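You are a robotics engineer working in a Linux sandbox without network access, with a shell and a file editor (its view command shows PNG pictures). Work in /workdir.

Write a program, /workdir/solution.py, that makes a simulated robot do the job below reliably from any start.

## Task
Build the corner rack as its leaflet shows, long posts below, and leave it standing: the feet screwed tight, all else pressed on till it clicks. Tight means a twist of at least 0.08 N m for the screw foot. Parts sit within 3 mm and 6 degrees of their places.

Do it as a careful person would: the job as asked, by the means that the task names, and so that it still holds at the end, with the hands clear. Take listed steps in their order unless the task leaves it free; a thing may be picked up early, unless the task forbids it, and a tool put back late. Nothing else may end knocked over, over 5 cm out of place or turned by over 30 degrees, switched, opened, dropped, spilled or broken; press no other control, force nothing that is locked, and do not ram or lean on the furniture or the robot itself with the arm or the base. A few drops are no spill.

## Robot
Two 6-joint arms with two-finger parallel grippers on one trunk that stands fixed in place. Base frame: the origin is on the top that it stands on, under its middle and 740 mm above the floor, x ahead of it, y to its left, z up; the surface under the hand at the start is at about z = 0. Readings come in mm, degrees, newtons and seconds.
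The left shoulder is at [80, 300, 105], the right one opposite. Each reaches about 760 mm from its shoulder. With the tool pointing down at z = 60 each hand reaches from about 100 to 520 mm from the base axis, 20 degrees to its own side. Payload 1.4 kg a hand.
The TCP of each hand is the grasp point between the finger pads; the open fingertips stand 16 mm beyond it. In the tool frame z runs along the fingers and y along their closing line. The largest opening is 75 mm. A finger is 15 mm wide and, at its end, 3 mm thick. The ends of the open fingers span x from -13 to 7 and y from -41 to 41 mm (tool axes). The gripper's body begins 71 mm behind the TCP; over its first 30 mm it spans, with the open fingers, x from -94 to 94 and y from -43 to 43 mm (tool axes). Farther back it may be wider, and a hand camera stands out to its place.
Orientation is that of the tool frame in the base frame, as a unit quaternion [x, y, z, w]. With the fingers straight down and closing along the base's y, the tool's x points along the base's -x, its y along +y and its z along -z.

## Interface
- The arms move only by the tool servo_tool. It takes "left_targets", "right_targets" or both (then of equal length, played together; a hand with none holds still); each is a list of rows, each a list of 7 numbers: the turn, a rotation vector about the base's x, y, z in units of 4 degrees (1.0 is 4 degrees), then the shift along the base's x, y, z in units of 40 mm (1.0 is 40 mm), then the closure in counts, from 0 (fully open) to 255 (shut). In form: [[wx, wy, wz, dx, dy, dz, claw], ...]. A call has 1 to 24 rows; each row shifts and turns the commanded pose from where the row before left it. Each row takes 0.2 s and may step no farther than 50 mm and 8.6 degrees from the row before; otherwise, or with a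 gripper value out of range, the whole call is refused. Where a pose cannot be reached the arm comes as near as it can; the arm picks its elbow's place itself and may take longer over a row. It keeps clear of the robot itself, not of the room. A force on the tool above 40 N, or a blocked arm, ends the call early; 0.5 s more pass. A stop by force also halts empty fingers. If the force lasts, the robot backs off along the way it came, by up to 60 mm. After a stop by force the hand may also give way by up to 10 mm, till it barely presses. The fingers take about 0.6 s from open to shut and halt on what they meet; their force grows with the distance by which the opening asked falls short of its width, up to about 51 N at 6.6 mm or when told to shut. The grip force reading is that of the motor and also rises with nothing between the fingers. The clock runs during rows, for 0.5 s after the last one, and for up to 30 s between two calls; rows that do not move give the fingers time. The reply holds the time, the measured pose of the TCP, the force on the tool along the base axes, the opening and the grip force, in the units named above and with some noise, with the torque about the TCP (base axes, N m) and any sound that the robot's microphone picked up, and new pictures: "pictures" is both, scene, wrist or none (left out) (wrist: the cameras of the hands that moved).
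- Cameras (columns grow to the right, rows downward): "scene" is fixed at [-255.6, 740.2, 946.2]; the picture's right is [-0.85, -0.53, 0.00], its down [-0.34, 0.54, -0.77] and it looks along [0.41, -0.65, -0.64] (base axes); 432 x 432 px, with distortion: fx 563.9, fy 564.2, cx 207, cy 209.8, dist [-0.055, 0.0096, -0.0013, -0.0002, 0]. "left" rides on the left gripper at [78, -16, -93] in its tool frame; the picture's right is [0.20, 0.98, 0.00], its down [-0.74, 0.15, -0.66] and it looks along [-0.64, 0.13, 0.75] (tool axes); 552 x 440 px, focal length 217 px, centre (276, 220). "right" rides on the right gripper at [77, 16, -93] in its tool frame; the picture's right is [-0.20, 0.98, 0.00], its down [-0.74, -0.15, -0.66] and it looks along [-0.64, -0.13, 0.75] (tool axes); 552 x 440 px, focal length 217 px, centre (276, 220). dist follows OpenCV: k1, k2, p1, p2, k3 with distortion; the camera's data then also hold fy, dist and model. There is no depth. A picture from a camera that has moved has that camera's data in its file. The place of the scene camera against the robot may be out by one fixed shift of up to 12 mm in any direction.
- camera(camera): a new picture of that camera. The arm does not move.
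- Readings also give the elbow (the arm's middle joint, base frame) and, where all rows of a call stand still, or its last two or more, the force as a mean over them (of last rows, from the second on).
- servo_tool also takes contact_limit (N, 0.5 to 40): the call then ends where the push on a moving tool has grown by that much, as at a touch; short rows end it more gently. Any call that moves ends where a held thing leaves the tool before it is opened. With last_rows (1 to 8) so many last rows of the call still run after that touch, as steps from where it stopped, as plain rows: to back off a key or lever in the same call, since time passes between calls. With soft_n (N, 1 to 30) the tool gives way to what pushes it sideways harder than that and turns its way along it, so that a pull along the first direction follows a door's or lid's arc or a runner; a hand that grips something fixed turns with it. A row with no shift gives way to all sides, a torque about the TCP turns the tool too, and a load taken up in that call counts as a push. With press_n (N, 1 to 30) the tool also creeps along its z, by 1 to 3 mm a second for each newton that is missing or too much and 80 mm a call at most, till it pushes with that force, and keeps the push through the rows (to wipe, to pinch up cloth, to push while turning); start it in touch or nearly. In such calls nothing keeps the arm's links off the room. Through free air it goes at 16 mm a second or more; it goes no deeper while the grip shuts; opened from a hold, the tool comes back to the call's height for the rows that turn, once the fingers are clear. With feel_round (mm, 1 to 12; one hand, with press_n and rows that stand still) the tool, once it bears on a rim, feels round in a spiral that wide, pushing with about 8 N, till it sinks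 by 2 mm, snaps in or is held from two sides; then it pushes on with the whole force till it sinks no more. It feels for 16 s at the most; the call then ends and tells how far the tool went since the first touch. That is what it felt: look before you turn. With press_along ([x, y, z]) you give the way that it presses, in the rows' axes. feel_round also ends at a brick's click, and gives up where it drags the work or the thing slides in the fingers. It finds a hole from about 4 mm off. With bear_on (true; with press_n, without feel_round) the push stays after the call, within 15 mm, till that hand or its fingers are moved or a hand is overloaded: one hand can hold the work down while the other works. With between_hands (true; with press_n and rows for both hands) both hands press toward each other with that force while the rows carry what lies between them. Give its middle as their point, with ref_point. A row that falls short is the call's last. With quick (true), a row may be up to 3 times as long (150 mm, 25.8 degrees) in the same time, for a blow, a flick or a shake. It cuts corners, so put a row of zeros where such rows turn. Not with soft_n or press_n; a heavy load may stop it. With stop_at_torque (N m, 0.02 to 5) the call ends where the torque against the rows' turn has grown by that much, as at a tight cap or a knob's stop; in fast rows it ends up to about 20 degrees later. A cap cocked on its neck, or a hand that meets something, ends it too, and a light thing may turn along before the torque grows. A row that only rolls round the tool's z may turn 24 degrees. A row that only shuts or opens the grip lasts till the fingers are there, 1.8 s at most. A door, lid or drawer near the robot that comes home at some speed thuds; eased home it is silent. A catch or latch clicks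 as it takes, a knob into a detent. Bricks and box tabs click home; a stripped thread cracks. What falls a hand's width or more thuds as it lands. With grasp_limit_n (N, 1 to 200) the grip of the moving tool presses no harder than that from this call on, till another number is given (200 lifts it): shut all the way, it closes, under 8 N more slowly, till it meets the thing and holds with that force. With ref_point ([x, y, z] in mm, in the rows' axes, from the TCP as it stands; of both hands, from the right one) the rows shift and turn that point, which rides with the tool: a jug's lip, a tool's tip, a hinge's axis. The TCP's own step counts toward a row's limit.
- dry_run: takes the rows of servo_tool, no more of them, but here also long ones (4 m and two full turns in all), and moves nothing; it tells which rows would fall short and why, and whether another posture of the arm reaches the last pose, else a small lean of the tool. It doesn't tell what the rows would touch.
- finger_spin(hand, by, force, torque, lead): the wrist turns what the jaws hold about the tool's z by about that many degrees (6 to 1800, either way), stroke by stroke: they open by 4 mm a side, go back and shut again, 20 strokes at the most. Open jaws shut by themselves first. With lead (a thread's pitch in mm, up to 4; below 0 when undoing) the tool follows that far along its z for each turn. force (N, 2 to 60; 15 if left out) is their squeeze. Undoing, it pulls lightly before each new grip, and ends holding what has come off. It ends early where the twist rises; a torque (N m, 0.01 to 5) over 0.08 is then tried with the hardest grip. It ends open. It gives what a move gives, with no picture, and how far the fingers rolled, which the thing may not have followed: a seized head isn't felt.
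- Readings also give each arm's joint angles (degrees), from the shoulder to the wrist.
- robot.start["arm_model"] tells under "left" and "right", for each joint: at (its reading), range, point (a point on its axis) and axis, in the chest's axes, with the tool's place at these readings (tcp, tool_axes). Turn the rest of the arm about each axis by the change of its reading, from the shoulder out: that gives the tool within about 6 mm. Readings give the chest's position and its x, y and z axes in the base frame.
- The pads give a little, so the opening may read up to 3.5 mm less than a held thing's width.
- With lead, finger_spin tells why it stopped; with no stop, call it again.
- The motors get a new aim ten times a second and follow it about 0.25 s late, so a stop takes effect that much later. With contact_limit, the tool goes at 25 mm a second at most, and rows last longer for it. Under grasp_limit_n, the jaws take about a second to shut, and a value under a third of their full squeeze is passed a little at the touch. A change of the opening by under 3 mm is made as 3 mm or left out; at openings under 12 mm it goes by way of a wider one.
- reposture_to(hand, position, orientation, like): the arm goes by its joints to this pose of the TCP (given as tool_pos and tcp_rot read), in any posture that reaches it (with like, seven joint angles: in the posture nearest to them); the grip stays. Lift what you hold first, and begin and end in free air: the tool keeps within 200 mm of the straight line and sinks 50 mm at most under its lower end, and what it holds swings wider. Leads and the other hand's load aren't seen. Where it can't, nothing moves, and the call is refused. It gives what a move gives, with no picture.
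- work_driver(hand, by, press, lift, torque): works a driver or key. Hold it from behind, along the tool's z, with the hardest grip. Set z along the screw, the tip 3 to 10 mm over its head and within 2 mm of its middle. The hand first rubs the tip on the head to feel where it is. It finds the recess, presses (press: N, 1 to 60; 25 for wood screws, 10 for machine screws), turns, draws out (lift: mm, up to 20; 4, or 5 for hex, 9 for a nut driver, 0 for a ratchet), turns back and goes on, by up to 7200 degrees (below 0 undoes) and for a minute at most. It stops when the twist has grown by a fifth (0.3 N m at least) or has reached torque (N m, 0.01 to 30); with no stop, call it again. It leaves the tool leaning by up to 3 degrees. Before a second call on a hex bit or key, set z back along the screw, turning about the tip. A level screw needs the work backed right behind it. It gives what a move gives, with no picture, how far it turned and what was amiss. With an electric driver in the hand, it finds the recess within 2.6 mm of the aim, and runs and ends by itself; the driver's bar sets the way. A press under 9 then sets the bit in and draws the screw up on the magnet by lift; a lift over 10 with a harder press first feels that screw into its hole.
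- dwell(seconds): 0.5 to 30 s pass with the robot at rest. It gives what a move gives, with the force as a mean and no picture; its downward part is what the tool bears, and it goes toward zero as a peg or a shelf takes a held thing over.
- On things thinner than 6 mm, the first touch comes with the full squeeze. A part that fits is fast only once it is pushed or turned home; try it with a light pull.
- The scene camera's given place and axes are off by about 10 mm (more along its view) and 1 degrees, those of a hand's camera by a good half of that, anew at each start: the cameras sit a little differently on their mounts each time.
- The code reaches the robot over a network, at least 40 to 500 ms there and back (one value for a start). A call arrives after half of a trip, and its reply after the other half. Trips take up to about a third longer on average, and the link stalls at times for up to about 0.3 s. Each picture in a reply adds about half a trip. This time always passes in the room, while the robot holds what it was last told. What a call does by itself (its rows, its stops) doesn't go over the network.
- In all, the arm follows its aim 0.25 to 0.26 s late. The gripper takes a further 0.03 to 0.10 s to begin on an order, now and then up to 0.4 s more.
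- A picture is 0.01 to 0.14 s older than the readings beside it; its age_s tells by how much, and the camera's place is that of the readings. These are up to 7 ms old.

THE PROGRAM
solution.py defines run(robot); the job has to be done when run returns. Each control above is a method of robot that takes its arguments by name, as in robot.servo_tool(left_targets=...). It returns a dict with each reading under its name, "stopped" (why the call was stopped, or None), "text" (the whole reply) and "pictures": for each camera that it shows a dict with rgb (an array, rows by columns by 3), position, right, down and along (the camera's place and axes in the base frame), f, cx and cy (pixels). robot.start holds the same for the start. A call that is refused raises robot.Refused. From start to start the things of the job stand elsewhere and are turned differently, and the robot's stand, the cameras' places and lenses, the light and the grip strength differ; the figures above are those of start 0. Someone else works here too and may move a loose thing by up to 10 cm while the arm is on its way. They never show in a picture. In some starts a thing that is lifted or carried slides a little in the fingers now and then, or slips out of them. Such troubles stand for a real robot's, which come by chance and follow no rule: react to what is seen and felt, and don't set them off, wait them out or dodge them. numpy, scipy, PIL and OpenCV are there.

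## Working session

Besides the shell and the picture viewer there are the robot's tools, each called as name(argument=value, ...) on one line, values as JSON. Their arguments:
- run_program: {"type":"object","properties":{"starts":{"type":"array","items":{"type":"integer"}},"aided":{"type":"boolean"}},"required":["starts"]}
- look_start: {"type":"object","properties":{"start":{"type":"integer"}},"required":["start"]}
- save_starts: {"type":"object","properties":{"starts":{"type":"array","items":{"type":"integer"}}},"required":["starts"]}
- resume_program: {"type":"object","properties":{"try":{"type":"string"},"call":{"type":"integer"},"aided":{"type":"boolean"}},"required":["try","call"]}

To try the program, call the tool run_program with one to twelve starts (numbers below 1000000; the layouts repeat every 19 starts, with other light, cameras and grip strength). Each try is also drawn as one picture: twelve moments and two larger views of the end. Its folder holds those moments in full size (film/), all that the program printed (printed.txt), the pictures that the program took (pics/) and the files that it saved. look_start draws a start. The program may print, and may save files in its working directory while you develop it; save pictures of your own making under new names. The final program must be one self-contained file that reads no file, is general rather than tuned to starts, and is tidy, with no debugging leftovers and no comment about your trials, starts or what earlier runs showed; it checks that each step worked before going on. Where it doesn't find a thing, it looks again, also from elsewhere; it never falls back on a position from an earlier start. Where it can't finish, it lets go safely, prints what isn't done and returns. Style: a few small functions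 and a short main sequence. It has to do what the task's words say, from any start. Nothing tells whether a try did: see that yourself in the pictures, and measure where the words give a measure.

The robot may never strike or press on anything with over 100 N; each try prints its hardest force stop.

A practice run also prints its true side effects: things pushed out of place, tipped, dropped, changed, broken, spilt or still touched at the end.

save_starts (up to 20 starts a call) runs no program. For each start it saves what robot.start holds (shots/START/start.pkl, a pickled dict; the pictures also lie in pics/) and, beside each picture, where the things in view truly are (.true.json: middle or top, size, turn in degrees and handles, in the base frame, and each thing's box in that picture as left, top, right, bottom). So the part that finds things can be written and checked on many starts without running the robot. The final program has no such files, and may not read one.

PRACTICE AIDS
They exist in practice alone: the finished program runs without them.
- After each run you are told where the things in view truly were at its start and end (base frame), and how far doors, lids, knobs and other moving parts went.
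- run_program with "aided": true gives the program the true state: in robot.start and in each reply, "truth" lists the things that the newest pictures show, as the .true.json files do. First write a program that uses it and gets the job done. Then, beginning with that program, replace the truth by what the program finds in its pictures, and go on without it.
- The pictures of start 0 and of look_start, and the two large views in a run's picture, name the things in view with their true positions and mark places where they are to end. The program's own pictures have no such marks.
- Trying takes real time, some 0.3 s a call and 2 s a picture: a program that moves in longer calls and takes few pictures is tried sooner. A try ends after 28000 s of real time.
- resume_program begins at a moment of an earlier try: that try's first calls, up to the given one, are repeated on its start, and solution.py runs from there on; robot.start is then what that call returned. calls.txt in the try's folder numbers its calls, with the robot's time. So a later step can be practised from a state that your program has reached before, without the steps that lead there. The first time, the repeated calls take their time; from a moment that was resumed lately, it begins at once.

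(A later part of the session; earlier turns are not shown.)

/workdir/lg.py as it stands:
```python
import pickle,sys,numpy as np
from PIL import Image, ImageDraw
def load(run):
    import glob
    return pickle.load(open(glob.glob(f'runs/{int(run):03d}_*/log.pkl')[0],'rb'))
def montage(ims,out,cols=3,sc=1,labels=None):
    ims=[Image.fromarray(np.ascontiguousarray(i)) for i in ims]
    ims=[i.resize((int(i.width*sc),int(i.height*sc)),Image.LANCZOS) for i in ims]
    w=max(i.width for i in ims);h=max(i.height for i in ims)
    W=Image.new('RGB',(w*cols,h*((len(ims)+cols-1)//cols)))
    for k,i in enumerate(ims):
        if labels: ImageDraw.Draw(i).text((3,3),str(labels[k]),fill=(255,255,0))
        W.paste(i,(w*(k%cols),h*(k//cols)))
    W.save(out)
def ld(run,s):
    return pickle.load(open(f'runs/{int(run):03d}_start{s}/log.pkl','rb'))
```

run_program(starts=[0,2,4,6,8,11,12,14,16,17], aided=true)

```text
start 0: the program ran to its end; ended at 74 s after 28 calls; force stops 0; side effects: none; picture: runs/009_start0/film.png
truly, at the start (base frame, mm): grey corner tray middle [407.0, -135.0, 15.0], turned 70.0 degrees; screw foot middle [270.0, -304.0, 23.0], turned -90.0 degrees; screw foot middle [270.0, -360.0, 23.0], turned -90.0 degrees; screw foot middle [270.0, -416.0, 23.0], turned -90.0 degrees; long post middle [438.0, -304.0, 59.0], turned -90.0 degrees; long post middle [438.0, -360.0, 59.0], turned -90.0 degrees; long post middle [438.0, -416.0, 59.0], turned -90.0 degrees; pink corner tray middle [267.0, 128.0, 15.0], turned -95.0 degrees; short post middle [382.0, -304.0, 43.0], turned -90.0 degrees; short post middle [382.0, -360.0, 43.0], turned -90.0 degrees; short post middle [382.0, -416.0, 43.0], turned -90.0 degrees; white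 corner tray middle [461.0, 124.0, 15.0], turned -92.0 degrees; post finial middle [545.0, -390.0, 11.0], turned 137.0 degrees; post finial middle [199.0, -200.0, 11.0], turned -10.0 degrees; post finial middle [218.0, -394.0, 11.0], turned -96.0 degrees; guard rail middle [451.0, -480.0, 4.0], turned 177.0 degrees
truly, at the end (base frame, mm): grey corner tray middle [407.0, -135.0, 15.0], turned 70.0 degrees; screw foot middle [270.0, -304.0, 23.0], turned -90.0 degrees; screw foot middle [270.0, -360.0, 23.0], turned -90.0 degrees; screw foot middle [270.0, -416.0, 23.0], turned -90.0 degrees; long post middle [438.0, -304.0, 59.0], turned -90.0 degrees; long post middle [438.0, -360.0, 59.0], turned -90.0 degrees; long post middle [438.0, -416.0, 59.0], turned -90.0 degrees; pink corner tray middle [267.0, 128.0, 15.0], turned -95.0 degrees; short post middle [382.0, -304.0, 43.0], turned -90.0 degrees; short post middle [382.0, -360.0, 43.0], turned -90.0 degrees; short post middle [382.0, -416.0, 43.0], turned -90.0 degrees; white corner tray middle [461.0, 124.0, 15.0], turned -92.0 degrees; post finial middle [545.0, -390.0, 11.0], turned 137.0 degrees; post finial middle [199.0, -200.0, 11.0], turned -10.0 degrees; post finial middle [218.0, -394.0, 11.0], turned -96.0 degrees; guard rail middle [451.0, -480.0, 4.0], turned 177.0 degrees

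start 2: the program ran to its end; ended at 65 s after 28 calls; force stops 0; side effects: none; picture: runs/009_start2/film.png
truly, at the start (base frame, mm): grey corner tray middle [365.0, -65.0, 15.0], turned 86.0 degrees; screw foot middle [270.0, -254.0, 23.0], turned -90.0 degrees; screw foot middle [270.0, -310.0, 23.0], turned -90.0 degrees; screw foot middle [270.0, -366.0, 23.0], turned -90.0 degrees; long post middle [438.0, -254.0, 59.0], turned -90.0 degrees; long post middle [438.0, -310.0, 59.0], turned -90.0 degrees; long post middle [438.0, -366.0, 59.0], turned -90.0 degrees; pink corner tray middle [209.0, 153.0, 15.0], turned 168.0 degrees; short post middle [382.0, -254.0, 43.0], turned -90.0 degrees; short post middle [382.0, -310.0, 43.0], turned -90.0 degrees; short post middle [382.0, -366.0, 43.0], turned -90.0 degrees; white corner tray middle [447.0, 186.0, 15.0], turned -101.0 degrees; post finial middle [215.0, -210.0, 11.0], turned 80.0 degrees; post finial middle [244.0, -46.0, 11.0], turned 124.0 degrees; post finial middle [322.0, -437.0, 11.0], turned -102.0 degrees; guard rail middle [515.0, -363.0, 15.0], turned -144.0 degrees
truly, at the end (base frame, mm): grey corner tray middle [365.0, -65.0, 15.0], turned 86.0 degrees; screw foot middle [270.0, -254.0, 23.0], turned -90.0 degrees; screw foot middle [270.0, -310.0, 23.0], turned -90.0 degrees; screw foot middle [270.0, -366.0, 23.0], turned -90.0 degrees; long post middle [438.0, -254.0, 59.0], turned -90.0 degrees; long post middle [438.0, -310.0, 59.0], turned -90.0 degrees; long post middle [438.0, -366.0, 59.0], turned -90.0 degrees; pink corner tray middle [209.0, 153.0, 15.0], turned 168.0 degrees; short post middle [382.0, -254.0, 43.0], turned -90.0 degrees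; short post middle [382.0, -310.0, 43.0], turned -90.0 degrees; short post middle [382.0, -366.0, 43.0], turned -90.0 degrees; white corner tray middle [447.0, 186.0, 15.0], turned -101.0 degrees; post finial middle [215.0, -210.0, 11.0], turned 80.0 degrees; post finial middle [244.0, -46.0, 11.0], turned 124.0 degrees; post finial middle [322.0, -437.0, 11.0], turned -102.0 degrees; guard rail middle [515.0, -363.0, 15.0], turned -144.0 degrees

start 4: the program ran to its end; ended at 59 s after 28 calls; force stops 0; side effects: none; picture: runs/009_start4/film.png
truly, at the start (base frame, mm): grey corner tray middle [351.0, -95.0, 15.0], turned 91.0 degrees; screw foot middle [270.0, -254.0, 23.0], turned -90.0 degrees; screw foot middle [270.0, -310.0, 23.0], turned -90.0 degrees; screw foot middle [270.0, -366.0, 23.0], turned -90.0 degrees; long post middle [438.0, -254.0, 59.0], turned -90.0 degrees; long post middle [438.0, -310.0, 59.0], turned -90.0 degrees; long post middle [438.0, -366.0, 59.0], turned -90.0 degrees; pink corner tray middle [208.0, 146.0, 15.0], turned 88.0 degrees; short post middle [382.0, -254.0, 43.0], turned -90.0 degrees; short post middle [382.0, -310.0, 43.0], turned -90.0 degrees; short post middle [382.0, -366.0, 43.0], turned -90.0 degrees; white corner tray middle [448.0, 135.0, 15.0], turned -89.0 degrees; post finial middle [326.0, -366.0, 25.0], turned -50.0 degrees; post finial middle [209.0, -212.0, 11.0], turned 162.0 degrees; post finial middle [277.0, -422.0, 11.0], turned 161.0 degrees; guard rail middle [493.0, -101.0, 4.0], turned -105.0 degrees
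truly, at the end (base frame, mm): grey corner tray middle [351.0, -95.0, 15.0], turned 91.0 degrees; screw foot middle [270.0, -254.0, 23.0], turned -90.0 degrees; screw foot middle [270.0, -310.0, 23.0], turned -90.0 degrees; screw foot middle [270.0, -366.0, 23.0], turned -90.0 degrees; long post middle [438.0, -254.0, 59.0], turned -90.0 degrees; long post middle [438.0, -310.0, 59.0], turned -90.0 degrees; long post middle [438.0, -366.0, 59.0], turned -90.0 degrees; pink corner tray middle [208.0, 146.0, 15.0], turned 88.0 degrees; short post middle [382.0, -254.0, 43.0], turned -90.0 degrees; short post middle [382.0, -310.0, 43.0], turned -90.0 degrees; short post middle [382.0, -366.0, 43.0], turned -90.0 degrees; white corner tray middle [448.0, 135.0, 15.0], turned -89.0 degrees; post finial middle [326.0, -366.0, 25.0], turned -50.0 degrees; post finial middle [209.0, -212.0, 11.0], turned 162.0 degrees; post finial middle [277.0, -422.0, 11.0], turned 161.0 degrees; guard rail middle [493.0, -101.0, 4.0], turned -105.0 degrees

start 6: the program ran to its end; ended at 58 s after 28 calls; force stops 0; side effects: none; picture: runs/009_start6/film.png
truly, at the start (base frame, mm): grey corner tray middle [326.0, -82.0, 15.0], turned 94.0 degrees; screw foot middle [270.0, -254.0, 23.0], turned -90.0 degrees; screw foot middle [270.0, -310.0, 23.0], turned -90.0 degrees; screw foot middle [270.0, -366.0, 23.0], turned -90.0 degrees; long post middle [438.0, -254.0, 59.0], turned -90.0 degrees; long post middle [438.0, -310.0, 59.0], turned -90.0 degrees; long post middle [438.0, -366.0, 59.0], turned -90.0 degrees; pink corner tray middle [240.0, 169.0, 15.0], turned 28.0 degrees; short post middle [382.0, -254.0, 43.0], turned -90.0 degrees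; short post middle [382.0, -310.0, 43.0], turned -90.0 degrees; short post middle [382.0, -366.0, 43.0], turned -90.0 degrees; white corner tray middle [469.0, 160.0, 15.0], turned -90.0 degrees; post finial middle [512.0, -94.0, 11.0], turned -174.0 degrees; post finial middle [173.0, -232.0, 11.0], turned -23.0 degrees; post finial middle [387.0, -420.0, 11.0], turned 179.0 degrees; guard rail middle [511.0, -377.0, 4.0], turned 41.0 degrees
truly, at the end (base frame, mm): grey corner tray middle [326.0, -82.0, 15.0], turned 94.0 degrees; screw foot middle [270.0, -254.0, 23.0], turned -90.0 degrees; screw foot middle [270.0, -310.0, 23.0], turned -90.0 degrees; screw foot middle [270.0, -366.0, 23.0], turned -90.0 degrees; long post middle [438.0, -254.0, 59.0], turned -90.0 degrees; long post middle [438.0, -310.0, 59.0], turned -90.0 degrees; long post middle [438.0, -366.0, 59.0], turned -90.0 degrees; pink corner tray middle [240.0, 169.0, 15.0], turned 28.0 degrees; short post middle [382.0, -254.0, 43.0], turned -90.0 degrees; short post middle [382.0, -310.0, 43.0], turned -90.0 degrees; short post middle [382.0, -366.0, 43.0], turned -90.0 degrees; white corner tray middle [469.0, 160.0, 15.0], turned -90.0 degrees; post finial middle [512.0, -94.0, 11.0], turned -174.0 degrees; post finial middle [173.0, -232.0, 11.0], turned -23.0 degrees; post finial middle [387.0, -420.0, 11.0], turned 179.0 degrees; guard rail middle [511.0, -377.0, 4.0], turned 41.0 degrees

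start 8: the program ran to its end; ended at 60 s after 28 calls; force stops 0; side effects: none; picture: runs/009_start8/film.png
truly, at the start (base frame, mm): grey corner tray middle [401.0, -74.0, 15.0], turned 81.0 degrees; screw foot middle [237.0, -255.0, 23.0], turned -85.0 degrees; screw foot middle [241.0, -311.0, 23.0], turned -85.0 degrees; screw foot middle [246.0, -367.0, 23.0], turned -85.0 degrees; long post middle [404.0, -241.0, 59.0], turned -85.0 degrees; long post middle [409.0, -297.0, 59.0], turned -85.0 degrees; long post middle [413.0, -353.0, 59.0], turned -85.0 degrees; pink corner tray middle [261.0, 174.0, 15.0], turned -110.0 degrees; short post middle [348.0, -246.0, 43.0], turned -85.0 degrees; short post middle [353.0, -302.0, 43.0], turned -85.0 degrees; short post middle [358.0, -357.0, 43.0], turned -85.0 degrees; white corner tray middle [469.0, 160.0, 15.0], turned -90.0 degrees; post finial middle [555.0, -378.0, 11.0], turned 162.0 degrees; post finial middle [402.0, -399.0, 11.0], turned 37.0 degrees; guard rail middle [460.0, -293.0, 30.0], turned -85.0 degrees; drawer knob middle [380.0, 370.0, 20.0], turned -90.0 degrees
truly, at the end (base frame, mm): grey corner tray middle [401.0, -74.0, 15.0], turned 81.0 degrees; screw foot middle [237.0, -255.0, 23.0], turned -85.0 degrees; screw foot middle [241.0, -311.0, 23.0], turned -85.0 degrees; screw foot middle [246.0, -367.0, 23.0], turned -85.0 degrees; long post middle [404.0, -241.0, 59.0], turned -85.0 degrees; long post middle [409.0, -297.0, 59.0], turned -85.0 degrees; long post middle [413.0, -353.0, 59.0], turned -85.0 degrees; pink corner tray middle [261.0, 174.0, 15.0], turned -110.0 degrees; short post middle [348.0, -246.0, 43.0], turned -85.0 degrees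; short post middle [353.0, -302.0, 43.0], turned -85.0 degrees; short post middle [358.0, -357.0, 43.0], turned -85.0 degrees; white corner tray middle [469.0, 160.0, 15.0], turned -90.0 degrees; post finial middle [555.0, -378.0, 11.0], turned 162.0 degrees; post finial middle [233.0, -83.0, 11.0], turned -84.0 degrees; post finial middle [402.0, -399.0, 11.0], turned 37.0 degrees; guard rail middle [460.0, -293.0, 30.0], turned -85.0 degrees

start 11: the program ran to its end; ended at 68 s after 28 calls; force stops 0; side effects: none; picture: runs/009_start11/film.png
truly, at the start (base frame, mm): grey corner tray middle [378.0, -68.0, 15.0], turned 95.0 degrees; screw foot middle [284.0, -258.0, 23.0], turned -90.0 degrees; screw foot middle [284.0, -314.0, 23.0], turned -90.0 degrees; screw foot middle [284.0, -370.0, 23.0], turned -90.0 degrees; long post middle [452.0, -260.0, 59.0], turned -90.0 degrees; long post middle [452.0, -316.0, 59.0], turned -90.0 degrees; long post middle [452.0, -372.0, 59.0], turned -90.0 degrees; pink corner tray middle [166.0, 55.0, 15.0], turned 87.0 degrees; short post middle [396.0, -259.0, 43.0], turned -90.0 degrees; short post middle [396.0, -315.0, 43.0], turned -90.0 degrees; short post middle [396.0, -371.0, 43.0], turned -90.0 degrees; white corner tray middle [413.0, 172.0, 15.0], turned -85.0 degrees; post finial middle [210.0, -336.0, 11.0], turned -7.0 degrees; post finial middle [299.0, -204.0, 11.0], turned 16.0 degrees; post finial middle [210.0, -289.0, 11.0], turned -30.0 degrees; guard rail middle [204.0, -137.0, 4.0], turned 72.0 degrees
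truly, at the end (base frame, mm): grey corner tray middle [378.0, -68.0, 15.0], turned 95.0 degrees; screw foot middle [284.0, -258.0, 23.0], turned -90.0 degrees; screw foot middle [284.0, -314.0, 23.0], turned -90.0 degrees; screw foot middle [284.0, -370.0, 23.0], turned -90.0 degrees; long post middle [452.0, -260.0, 59.0], turned -90.0 degrees; long post middle [452.0, -316.0, 59.0], turned -90.0 degrees; long post middle [452.0, -372.0, 59.0], turned -90.0 degrees; pink corner tray middle [166.0, 55.0, 15.0], turned 87.0 degrees; short post middle [396.0, -259.0, 43.0], turned -90.0 degrees; short post middle [396.0, -315.0, 43.0], turned -90.0 degrees; short post middle [396.0, -371.0, 43.0], turned -90.0 degrees; white corner tray middle [413.0, 172.0, 15.0], turned -85.0 degrees; post finial middle [210.0, -336.0, 11.0], turned -7.0 degrees; post finial middle [299.0, -204.0, 11.0], turned 16.0 degrees; post finial middle [210.0, -289.0, 11.0], turned -30.0 degrees; guard rail middle [204.0, -137.0, 4.0], turned 72.0 degrees

start 12: the program ran to its end; ended at 59 s after 28 calls; force stops 0; side effects: none; picture: runs/009_start12/film.png
truly, at the start (base frame, mm): grey corner tray middle [373.0, -61.0, 15.0], turned 90.0 degrees; screw foot middle [268.0, -243.0, 23.0], turned -85.0 degrees; screw foot middle [272.0, -299.0, 23.0], turned -85.0 degrees; screw foot middle [277.0, -354.0, 23.0], turned -85.0 degrees; long post middle [435.0, -229.0, 59.0], turned -85.0 degrees; long post middle [440.0, -284.0, 59.0], turned -85.0 degrees; long post middle [445.0, -340.0, 59.0], turned -85.0 degrees; pink corner tray middle [177.0, 118.0, 15.0], turned -72.0 degrees; short post middle [379.0, -233.0, 43.0], turned -85.0 degrees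; short post middle [384.0, -289.0, 43.0], turned -85.0 degrees; short post middle [389.0, -345.0, 43.0], turned -85.0 degrees; white corner tray middle [469.0, 160.0, 15.0], turned -90.0 degrees; post finial middle [192.0, -171.0, 11.0], turned -29.0 degrees; post finial middle [380.0, -418.0, 11.0], turned -139.0 degrees; post finial middle [186.0, -73.0, 11.0], turned -64.0 degrees; guard rail middle [274.0, -110.0, 4.0], turned -90.0 degrees
truly, at the end (base frame, mm): grey corner tray middle [373.0, -61.0, 15.0], turned 90.0 degrees; screw foot middle [268.0, -243.0, 23.0], turned -85.0 degrees; screw foot middle [272.0, -299.0, 23.0], turned -85.0 degrees; screw foot middle [277.0, -354.0, 23.0], turned -85.0 degrees; long post middle [435.0, -229.0, 59.0], turned -85.0 degrees; long post middle [440.0, -284.0, 59.0], turned -85.0 degrees; long post middle [445.0, -340.0, 59.0], turned -85.0 degrees; pink corner tray middle [177.0, 118.0, 15.0], turned -72.0 degrees; short post middle [379.0, -233.0, 43.0], turned -85.0 degrees; short post middle [384.0, -289.0, 43.0], turned -85.0 degrees; short post middle [389.0, -345.0, 43.0], turned -85.0 degrees; white corner tray middle [469.0, 160.0, 15.0], turned -90.0 degrees; post finial middle [192.0, -171.0, 11.0], turned -29.0 degrees; post finial middle [380.0, -418.0, 11.0], turned -139.0 degrees; post finial middle [186.0, -73.0, 11.0], turned -64.0 degrees; guard rail middle [274.0, -110.0, 4.0], turned -90.0 degrees

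start 14: the program ran to its end; ended at 64 s after 28 calls; force stops 0; side effects: none; picture: runs/009_start14/film.png
truly, at the start (base frame, mm): grey corner tray middle [339.0, -160.0, 15.0], turned 88.0 degrees; screw foot middle [186.0, -360.0, 23.0], turned -91.0 degrees; screw foot middle [185.0, -416.0, 23.0], turned -91.0 degrees; screw foot middle [184.0, -472.0, 23.0], turned -91.0 degrees; long post middle [354.0, -363.0, 59.0], turned -91.0 degrees; long post middle [353.0, -419.0, 59.0], turned -91.0 degrees; long post middle [352.0, -475.0, 59.0], turned -91.0 degrees; pink corner tray middle [170.0, 66.0, 15.0], turned 175.0 degrees; short post middle [298.0, -362.0, 43.0], turned -91.0 degrees; short post middle [297.0, -418.0, 43.0], turned -91.0 degrees; short post middle [296.0, -474.0, 43.0], turned -91.0 degrees; white corner tray middle [437.0, 81.0, 15.0], turned -89.0 degrees; post finial middle [385.0, -302.0, 11.0], turned 103.0 degrees; post finial middle [285.0, -539.0, 11.0], turned 172.0 degrees; post finial middle [469.0, -184.0, 11.0], turned 156.0 degrees; guard rail middle [404.0, -420.0, 30.0], turned -91.0 degrees
truly, at the end (base frame, mm): grey corner tray middle [339.0, -160.0, 15.0], turned 88.0 degrees; screw foot middle [186.0, -360.0, 23.0], turned -91.0 degrees; screw foot middle [185.0, -416.0, 23.0], turned -91.0 degrees; screw foot middle [184.0, -472.0, 23.0], turned -91.0 degrees; long post middle [354.0, -363.0, 59.0], turned -91.0 degrees; long post middle [353.0, -419.0, 59.0], turned -91.0 degrees; long post middle [352.0, -475.0, 59.0], turned -91.0 degrees; pink corner tray middle [170.0, 66.0, 15.0], turned 175.0 degrees; short post middle [298.0, -362.0, 43.0], turned -91.0 degrees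; short post middle [297.0, -418.0, 43.0], turned -91.0 degrees; short post middle [296.0, -474.0, 43.0], turned -91.0 degrees; white corner tray middle [437.0, 81.0, 15.0], turned -89.0 degrees; post finial middle [385.0, -302.0, 11.0], turned 103.0 degrees; post finial middle [285.0, -539.0, 11.0], turned 172.0 degrees; post finial middle [469.0, -184.0, 11.0], turned 156.0 degrees; guard rail middle [404.0, -420.0, 30.0], turned -91.0 degrees

start 16: the program ran to its end; ended at 63 s after 28 calls; force stops 0; side effects: none; picture: runs/009_start16/film.png
truly, at the start (base frame, mm): grey corner tray middle [385.0, -87.0, 15.0], turned 89.0 degrees; screw foot middle [273.0, -244.0, 23.0], turned -90.0 degrees; screw foot middle [273.0, -300.0, 23.0], turned -90.0 degrees; screw foot middle [272.0, -356.0, 23.0], turned -90.0 degrees; long post middle [441.0, -246.0, 59.0], turned -90.0 degrees; long post middle [441.0, -302.0, 59.0], turned -90.0 degrees; long post middle [440.0, -358.0, 59.0], turned -90.0 degrees; pink corner tray middle [216.0, 171.0, 15.0], turned -90.0 degrees; short post middle [385.0, -245.0, 43.0], turned -90.0 degrees; short post middle [385.0, -301.0, 43.0], turned -90.0 degrees; short post middle [384.0, -357.0, 43.0], turned -90.0 degrees; white corner tray middle [469.0, 160.0, 15.0], turned -90.0 degrees; post finial middle [259.0, -53.0, 11.0], turned -61.0 degrees; post finial middle [211.0, -295.0, 11.0], turned -121.0 degrees; post finial middle [561.0, -337.0, 11.0], turned 67.0 degrees; guard rail middle [422.0, -392.0, 16.0], turned 6.0 degrees
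truly, at the end (base frame, mm): grey corner tray middle [385.0, -87.0, 15.0], turned 89.0 degrees; screw foot middle [273.0, -244.0, 23.0], turned -90.0 degrees; screw foot middle [273.0, -300.0, 23.0], turned -90.0 degrees; screw foot middle [272.0, -356.0, 23.0], turned -90.0 degrees; long post middle [441.0, -246.0, 59.0], turned -90.0 degrees; long post middle [441.0, -302.0, 59.0], turned -90.0 degrees; long post middle [440.0, -358.0, 59.0], turned -90.0 degrees; pink corner tray middle [216.0, 171.0, 15.0], turned -90.0 degrees; short post middle [385.0, -245.0, 43.0], turned -90.0 degrees; short post middle [385.0, -301.0, 43.0], turned -90.0 degrees; short post middle [384.0, -357.0, 43.0], turned -90.0 degrees; white corner tray middle [469.0, 160.0, 15.0], turned -90.0 degrees; post finial middle [259.0, -53.0, 11.0], turned -61.0 degrees; post finial middle [211.0, -295.0, 11.0], turned -121.0 degrees; post finial middle [561.0, -337.0, 11.0], turned 67.0 degrees; guard rail middle [422.0, -392.0, 16.0], turned 6.0 degrees

start 17: the program ran to its end; ended at 66 s after 28 calls; force stops 0; side effects: none; picture: runs/009_start17/film.png
truly, at the start (base frame, mm): grey corner tray middle [374.0, -182.0, 15.0], turned 94.0 degrees; screw foot middle [220.0, -334.0, 23.0], turned -93.0 degrees; screw foot middle [217.0, -390.0, 23.0], turned -93.0 degrees; screw foot middle [214.0, -446.0, 23.0], turned -93.0 degrees; long post middle [388.0, -343.0, 59.0], turned -93.0 degrees; long post middle [385.0, -399.0, 59.0], turned -93.0 degrees; long post middle [382.0, -455.0, 59.0], turned -93.0 degrees; pink corner tray middle [166.0, -28.0, 15.0], turned -81.0 degrees; short post middle [332.0, -340.0, 43.0], turned -93.0 degrees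; short post middle [329.0, -396.0, 43.0], turned -93.0 degrees; short post middle [326.0, -452.0, 43.0], turned -93.0 degrees; white corner tray middle [430.0, 121.0, 15.0], turned -87.0 degrees; post finial middle [187.0, -211.0, 11.0], turned 61.0 degrees; post finial middle [545.0, -493.0, 11.0], turned -96.0 degrees; post finial middle [344.0, -537.0, 11.0], turned 73.0 degrees; guard rail middle [436.0, -402.0, 30.0], turned -93.0 degrees
truly, at the end (base frame, mm): grey corner tray middle [374.0, -182.0, 15.0], turned 94.0 degrees; screw foot middle [220.0, -334.0, 23.0], turned -93.0 degrees; screw foot middle [217.0, -390.0, 23.0], turned -93.0 degrees; screw foot middle [214.0, -446.0, 23.0], turned -93.0 degrees; long post middle [388.0, -343.0, 59.0], turned -93.0 degrees; long post middle [385.0, -399.0, 59.0], turned -93.0 degrees; long post middle [382.0, -455.0, 59.0], turned -93.0 degrees; pink corner tray middle [166.0, -28.0, 15.0], turned -81.0 degrees; short post middle [332.0, -340.0, 43.0], turned -93.0 degrees; short post middle [329.0, -396.0, 43.0], turned -93.0 degrees; short post middle [326.0, -452.0, 43.0], turned -93.0 degrees; white corner tray middle [430.0, 121.0, 15.0], turned -87.0 degrees; post finial middle [187.0, -211.0, 11.0], turned 61.0 degrees; post finial middle [545.0, -493.0, 11.0], turned -96.0 degrees; post finial middle [344.0, -537.0, 11.0], turned 73.0 degrees; guard rail middle [436.0, -402.0, 30.0], turned -93.0 degrees
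```

```bash
cd /workdir
cat > t4.py <<'E'
from lg import *
import cv2
ims=[]
def crops(s,name,W,n=1):
    L=ld(9,s); out=[]
    T={tuple(t['centre']):t for r in L for t in r.get('truth',[]) if t['name']==name}
    for c in T:
        best=[]
        for r in L[1:]:
            p=r['pictures'].get('right')
            if not p: continue
            d=np.array(c)-p['position']; w=d@p['along']; u,v=217*(d@p['right'])/w+276,217*(d@p['down'])/w+220
            if w>0 and W*.7<u<552-W*.7 and W*.6<v<170: best.append((w,u,v,p))
        for w,u,v,p in sorted(best,key=lambda a:a[0])[:n]:
            out.append(cv2.resize(cv2.getRectSubPix(p['rgb'],(2*W,2*W),(u,v))[::-1,::-1],(270,270),interpolation=cv2.INTER_CUBIC))
    return out
for s in (0,4,8,11,14,17): ims+=crops(s,'post finial',38)[:2]
for s in (0,2,4,6,8,11,12,14,16): ims+=crops(s,'guard rail',80,2 if s in(4,11,14) else 1)
montage(ims,'v/m.png',6)
E
python3 t4.py
```

```text
(no output)
```

View /workdir/v/m.png

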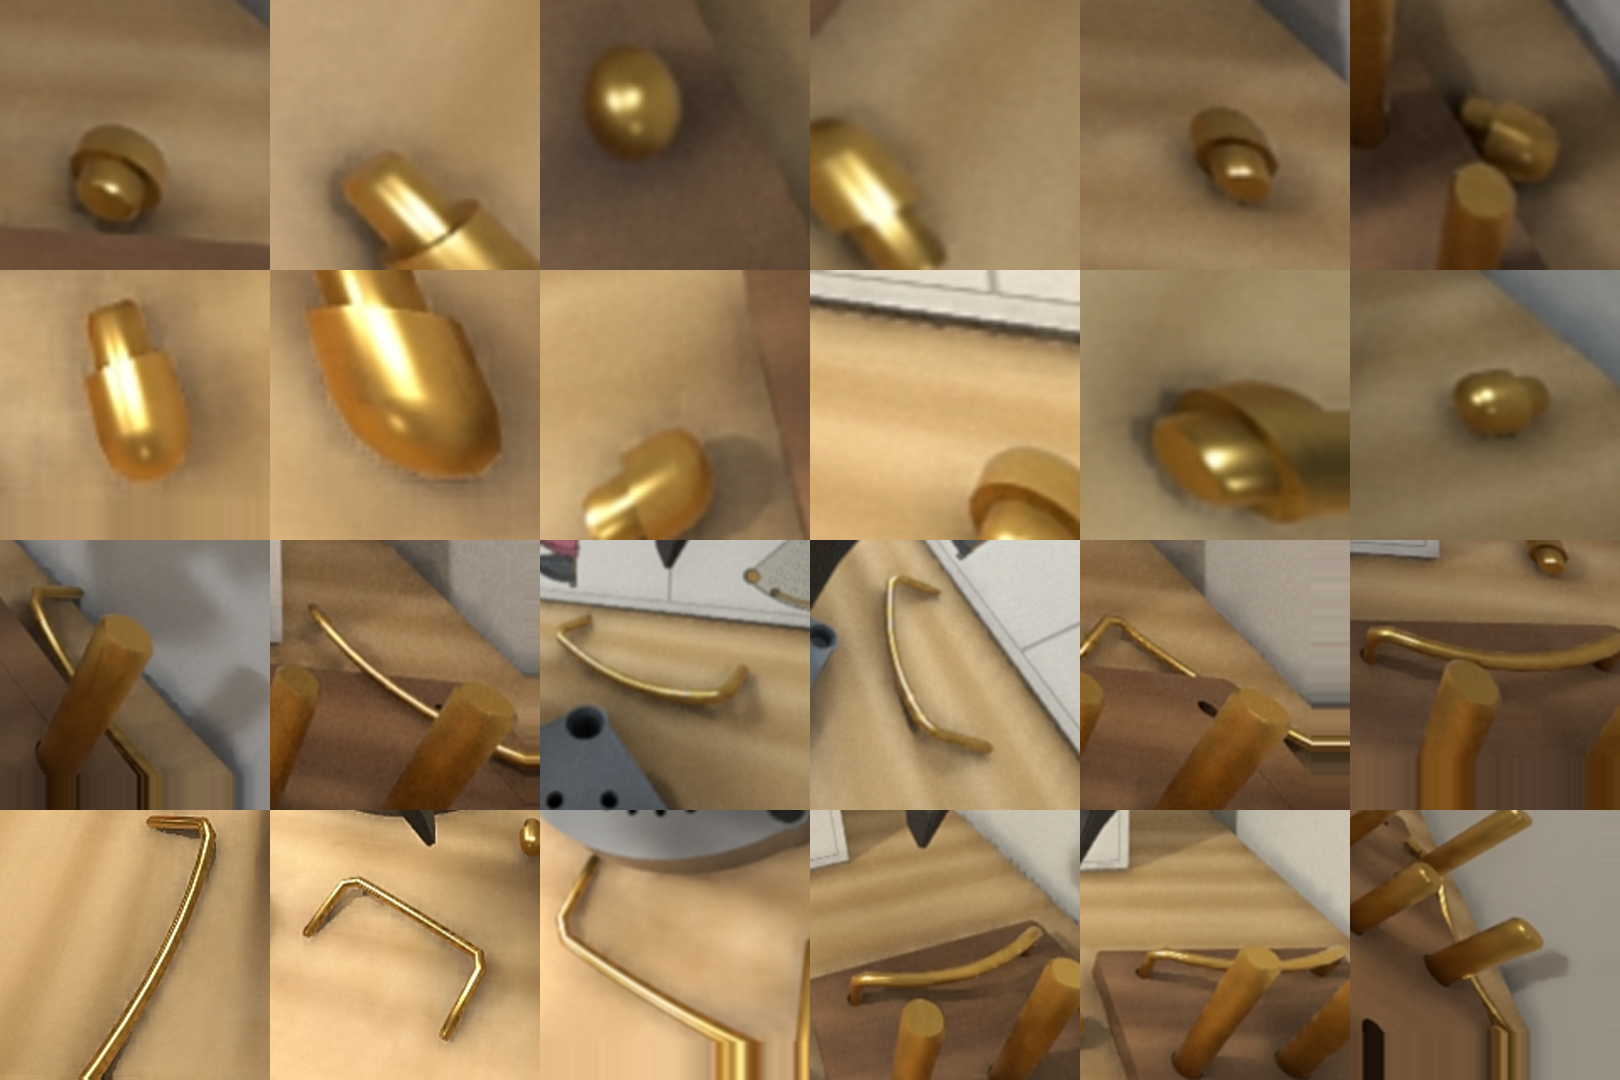

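```bash
cd /workdir; cat > t5.py <<'E'
from lg import *
import cv2
ims=[]
for s,i in ((0,5),(4,3),(11,7),(14,3),(17,4),(12,5)):
    rgb=ld(9,s)[i]['pictures']['right']['rgb'][:300][::-1,::-1]
    l=np.log(cv2.GaussianBlur(rgb.astype('f4'),(0,0),.7)+6)
    a=l[...,1]-l[...,2]; b=l[...,0]-l[...,1]
    w=(a>.15)&(a<.6)&(b>0)&(b<.35)&(l[...,1]>4.4); print(s,np.median(a[w]).round(2),np.median(b[w]).round(2),np.percentile(a[w],[5,95]).round(2),np.percentile(b[w],[5,95]).round(2))
    a-=np.median(a[w]); b-=np.median(b[w])
    g=lambda x:np.repeat(np.clip(128+x*300,0,255).astype('u1')[...,None],3,2)
    ims+=[rgb,g(a),g(b)]
montage(ims,'v/m.png',3,.95)
E
python3 t5.py
```

```text
0 0.28 0.2 [0.22 0.35] [0.15 0.27]
4 0.31 0.16 [0.22 0.37] [0.12 0.25]
11 0.36 0.2 [0.17 0.43] [0.11 0.3 ]
14 0.35 0.18 [0.21 0.42] [0.12 0.21]
17 0.3 0.14 [0.25 0.36] [0.11 0.2 ]
12 0.34 0.23 [0.16 0.44] [0.1  0.31]
```

View /workdir/v/m.png

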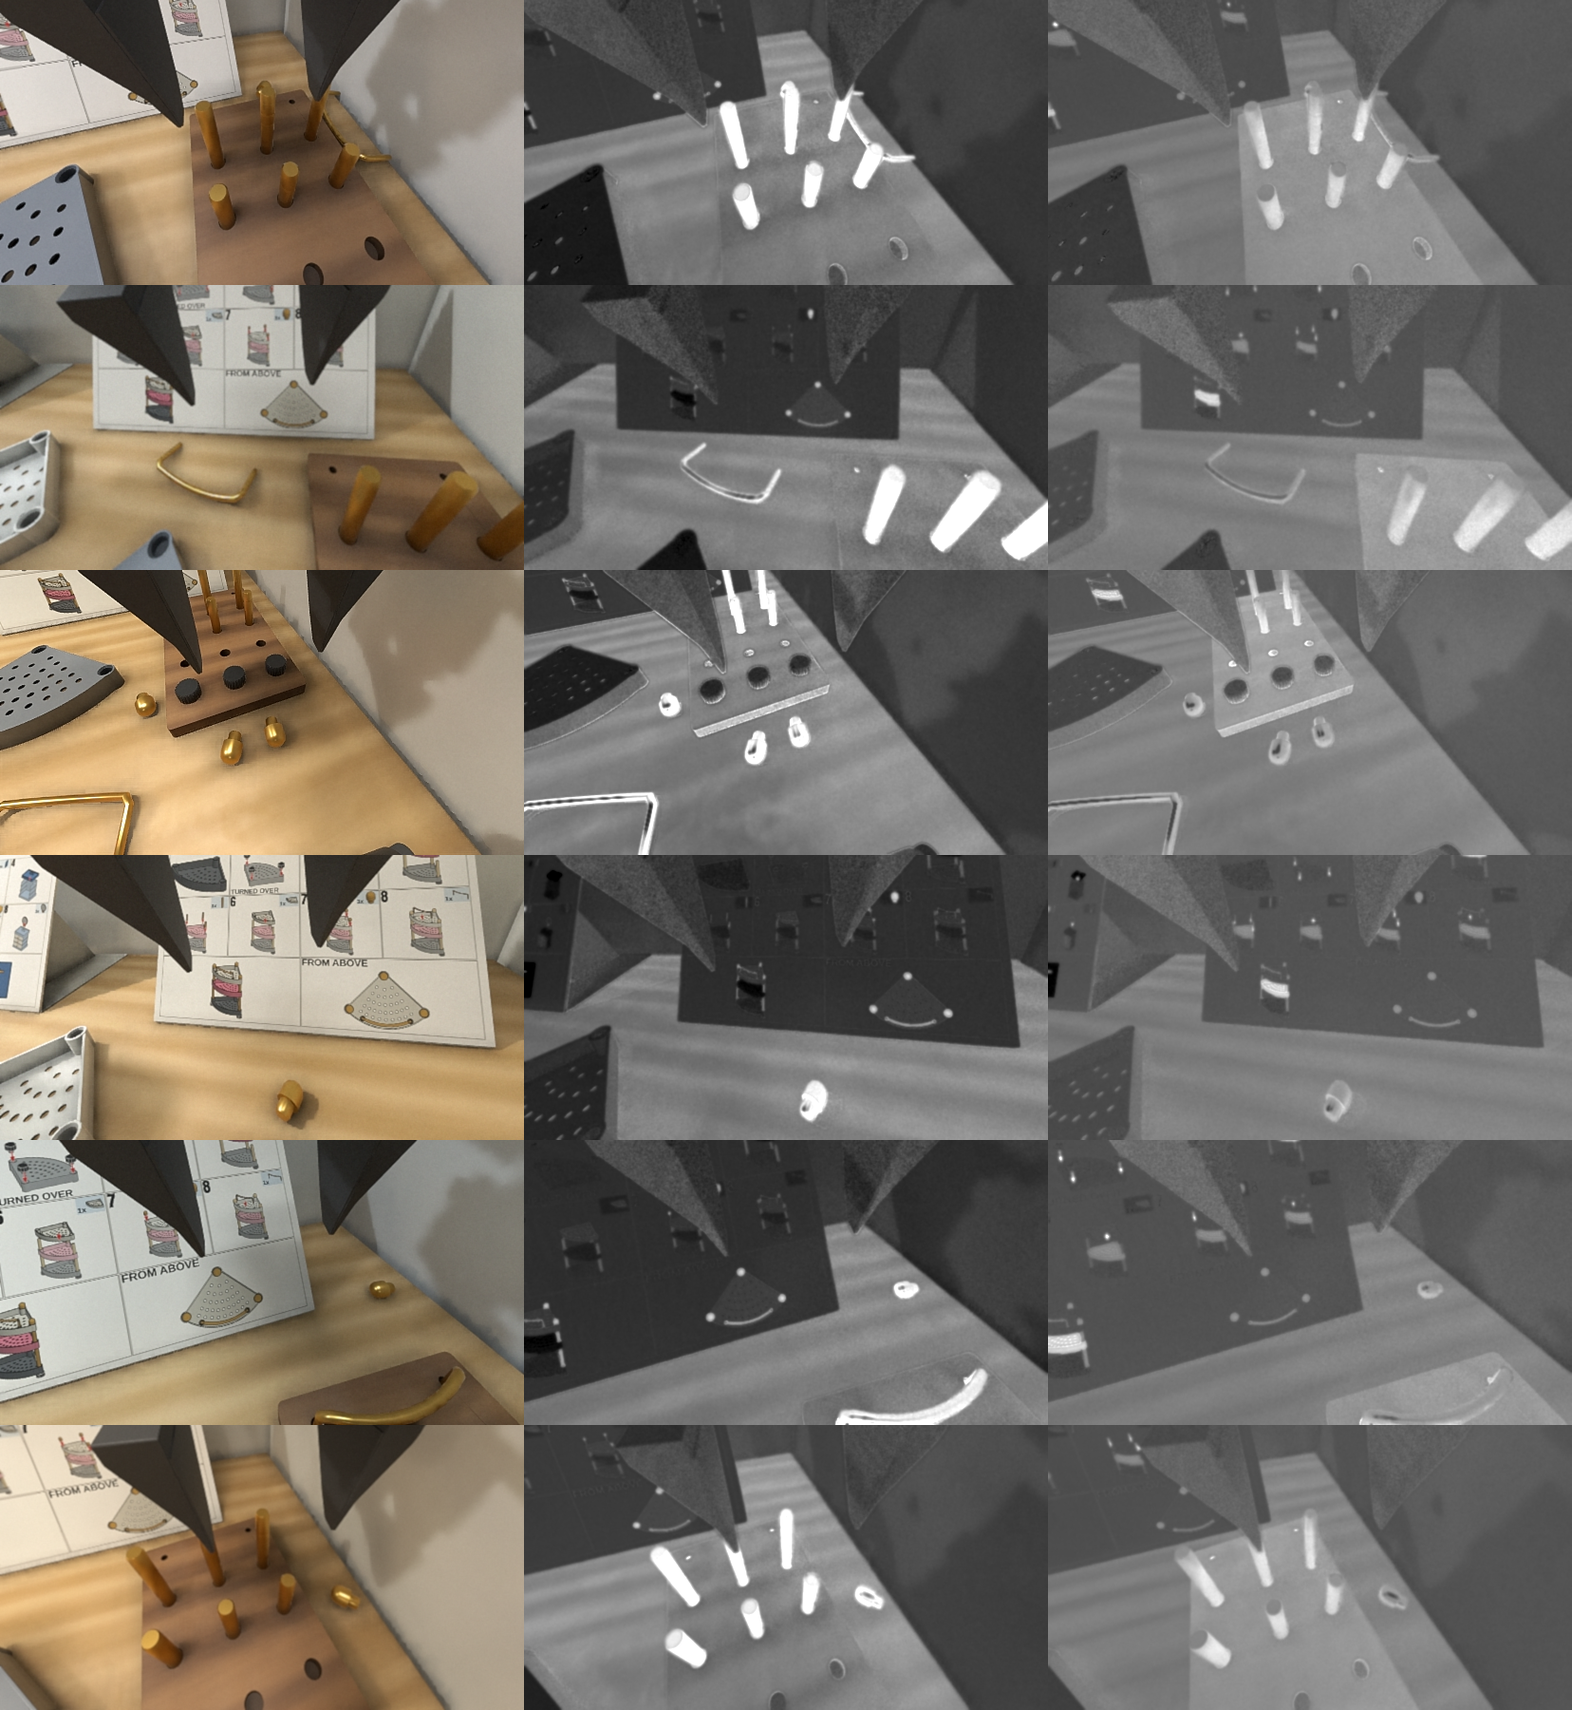

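```bash
cd /workdir
cat > t6.py <<'E'
from lg import *
import cv2,glob
seen={}
for f in glob.glob('runs/00[4679]*/log.pkl'):
    for r in pickle.load(open(f,'rb')):
        for t in r.get('truth',[]):
            if t['name'] in('post block','corner rack leaflet'): seen[(f[5:16],t['name'])]=t
            else: seen[t['name']]=t
for k,t in seen.items(): print(k,{a:b for a,b in t.items() if a not in('name','box')})
ims=[]
for s in (0,2,11):
  L=ld(9,s)
  for h,i in (('right',8),('left',20)):
    rgb=L[i]['pictures'][h]['rgb']; d=cv2.GaussianBlur(rgb.max(2),(0,0),.8)<80
    n,lab=cv2.connectedComponents(d.astype('u1')); m=lab==lab[-20,276]
    for sl in (slice(0,276),slice(276,552)):
        mm=m.copy(); mm[:,:sl.start]=0; mm[:,sl.stop:]=0; y,x=np.nonzero(mm); k=y.argmin()
        ims.append(cv2.resize(cv2.getRectSubPix(rgb,(40,40),(float(x[k]),float(y[k]+12))),(280,280),interpolation=cv2.INTER_CUBIC))
montage([(255*(i/255)**.6).astype('u1') for i in ims],'v/m.png',4)
E
python3 t6.py
```

```text
grey corner tray {'centre': [373.0, -61.0, 15.0], 'size': [203.0, 148.0, 30.0], 'yaw': 90.0, 'tilt': 180, 'foot_top_z': [0.0, 30.0]}
screw foot {'centre': [277.0, -354.0, 23.0], 'size': [28.0, 28.0, 28.0], 'yaw': -85.0, 'tilt': 180, 'foot_top_z': [9.0, 37.0]}
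long post {'centre': [445.0, -340.0, 59.0], 'size': [14.0, 14.0, 108.0], 'yaw': -85.0, 'tilt': 0, 'foot_top_z': [5.0, 113.0]}
pink corner tray {'centre': [177.0, 118.0, 15.0], 'size': [203.0, 148.0, 30.0], 'yaw': -72.0, 'tilt': 0, 'foot_top_z': [0.0, 30.0]}
short post {'centre': [389.0, -345.0, 43.0], 'size': [14.0, 14.0, 76.0], 'yaw': -85.0, 'tilt': 0, 'foot_top_z': [5.0, 81.0]}
white corner tray {'centre': [469.0, 160.0, 15.0], 'size': [203.0, 148.0, 30.0], 'yaw': -90.0, 'tilt': 0, 'foot_top_z': [0.0, 30.0]}
post finial {'centre': [186.0, -73.0, 11.0], 'size': [21.0, 21.0, 30.0], 'yaw': -64.0, 'tilt': 90, 'foot_top_z': [0.0, 21.0]}
guard rail {'centre': [274.0, -110.0, 4.0], 'size': [127.0, 24.0, 50.0], 'yaw': -90.0, 'tilt': 72, 'foot_top_z': [-15.0, 23.0]}
drawer knob {'centre': [380.0, 370.0, 20.0], 'size': [16.0, 16.0, 22.0], 'yaw': -90.0, 'tilt': 0, 'foot_top_z': [9.0, 32.0]}
knob block {'centre': [430.0, 370.0, 9.0], 'size': [40.0, 144.0, 17.0], 'yaw': -90.0, 'tilt': 0, 'foot_top_z': [0.0, 17.0]}
('009_start8/', 'post block') {'centre': [346.0, -302.0, 11.0], 'size': [168.0, 284.0, 21.0], 'yaw': -85.0, 'tilt': 0, 'foot_top_z': [0.0, 21.0]}
little drawer {'centre': [270.0, 364.0, 19.0], 'size': [122.0, 37.0, 89.0], 'yaw': -180.0, 'tilt': 90, 'foot_top_z': [0.0, 37.0]}
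('009_start16', 'post block') {'centre': [378.0, -301.0, 11.0], 'size': [168.0, 284.0, 21.0], 'yaw': -90.0, 'tilt': 0, 'foot_top_z': [0.0, 21.0]}
('009_start2/', 'post block') {'centre': [375.0, -310.0, 11.0], 'size': [168.0, 284.0, 21.0], 'yaw': -90.0, 'tilt': 0, 'foot_top_z': [0.0, 21.0]}
```

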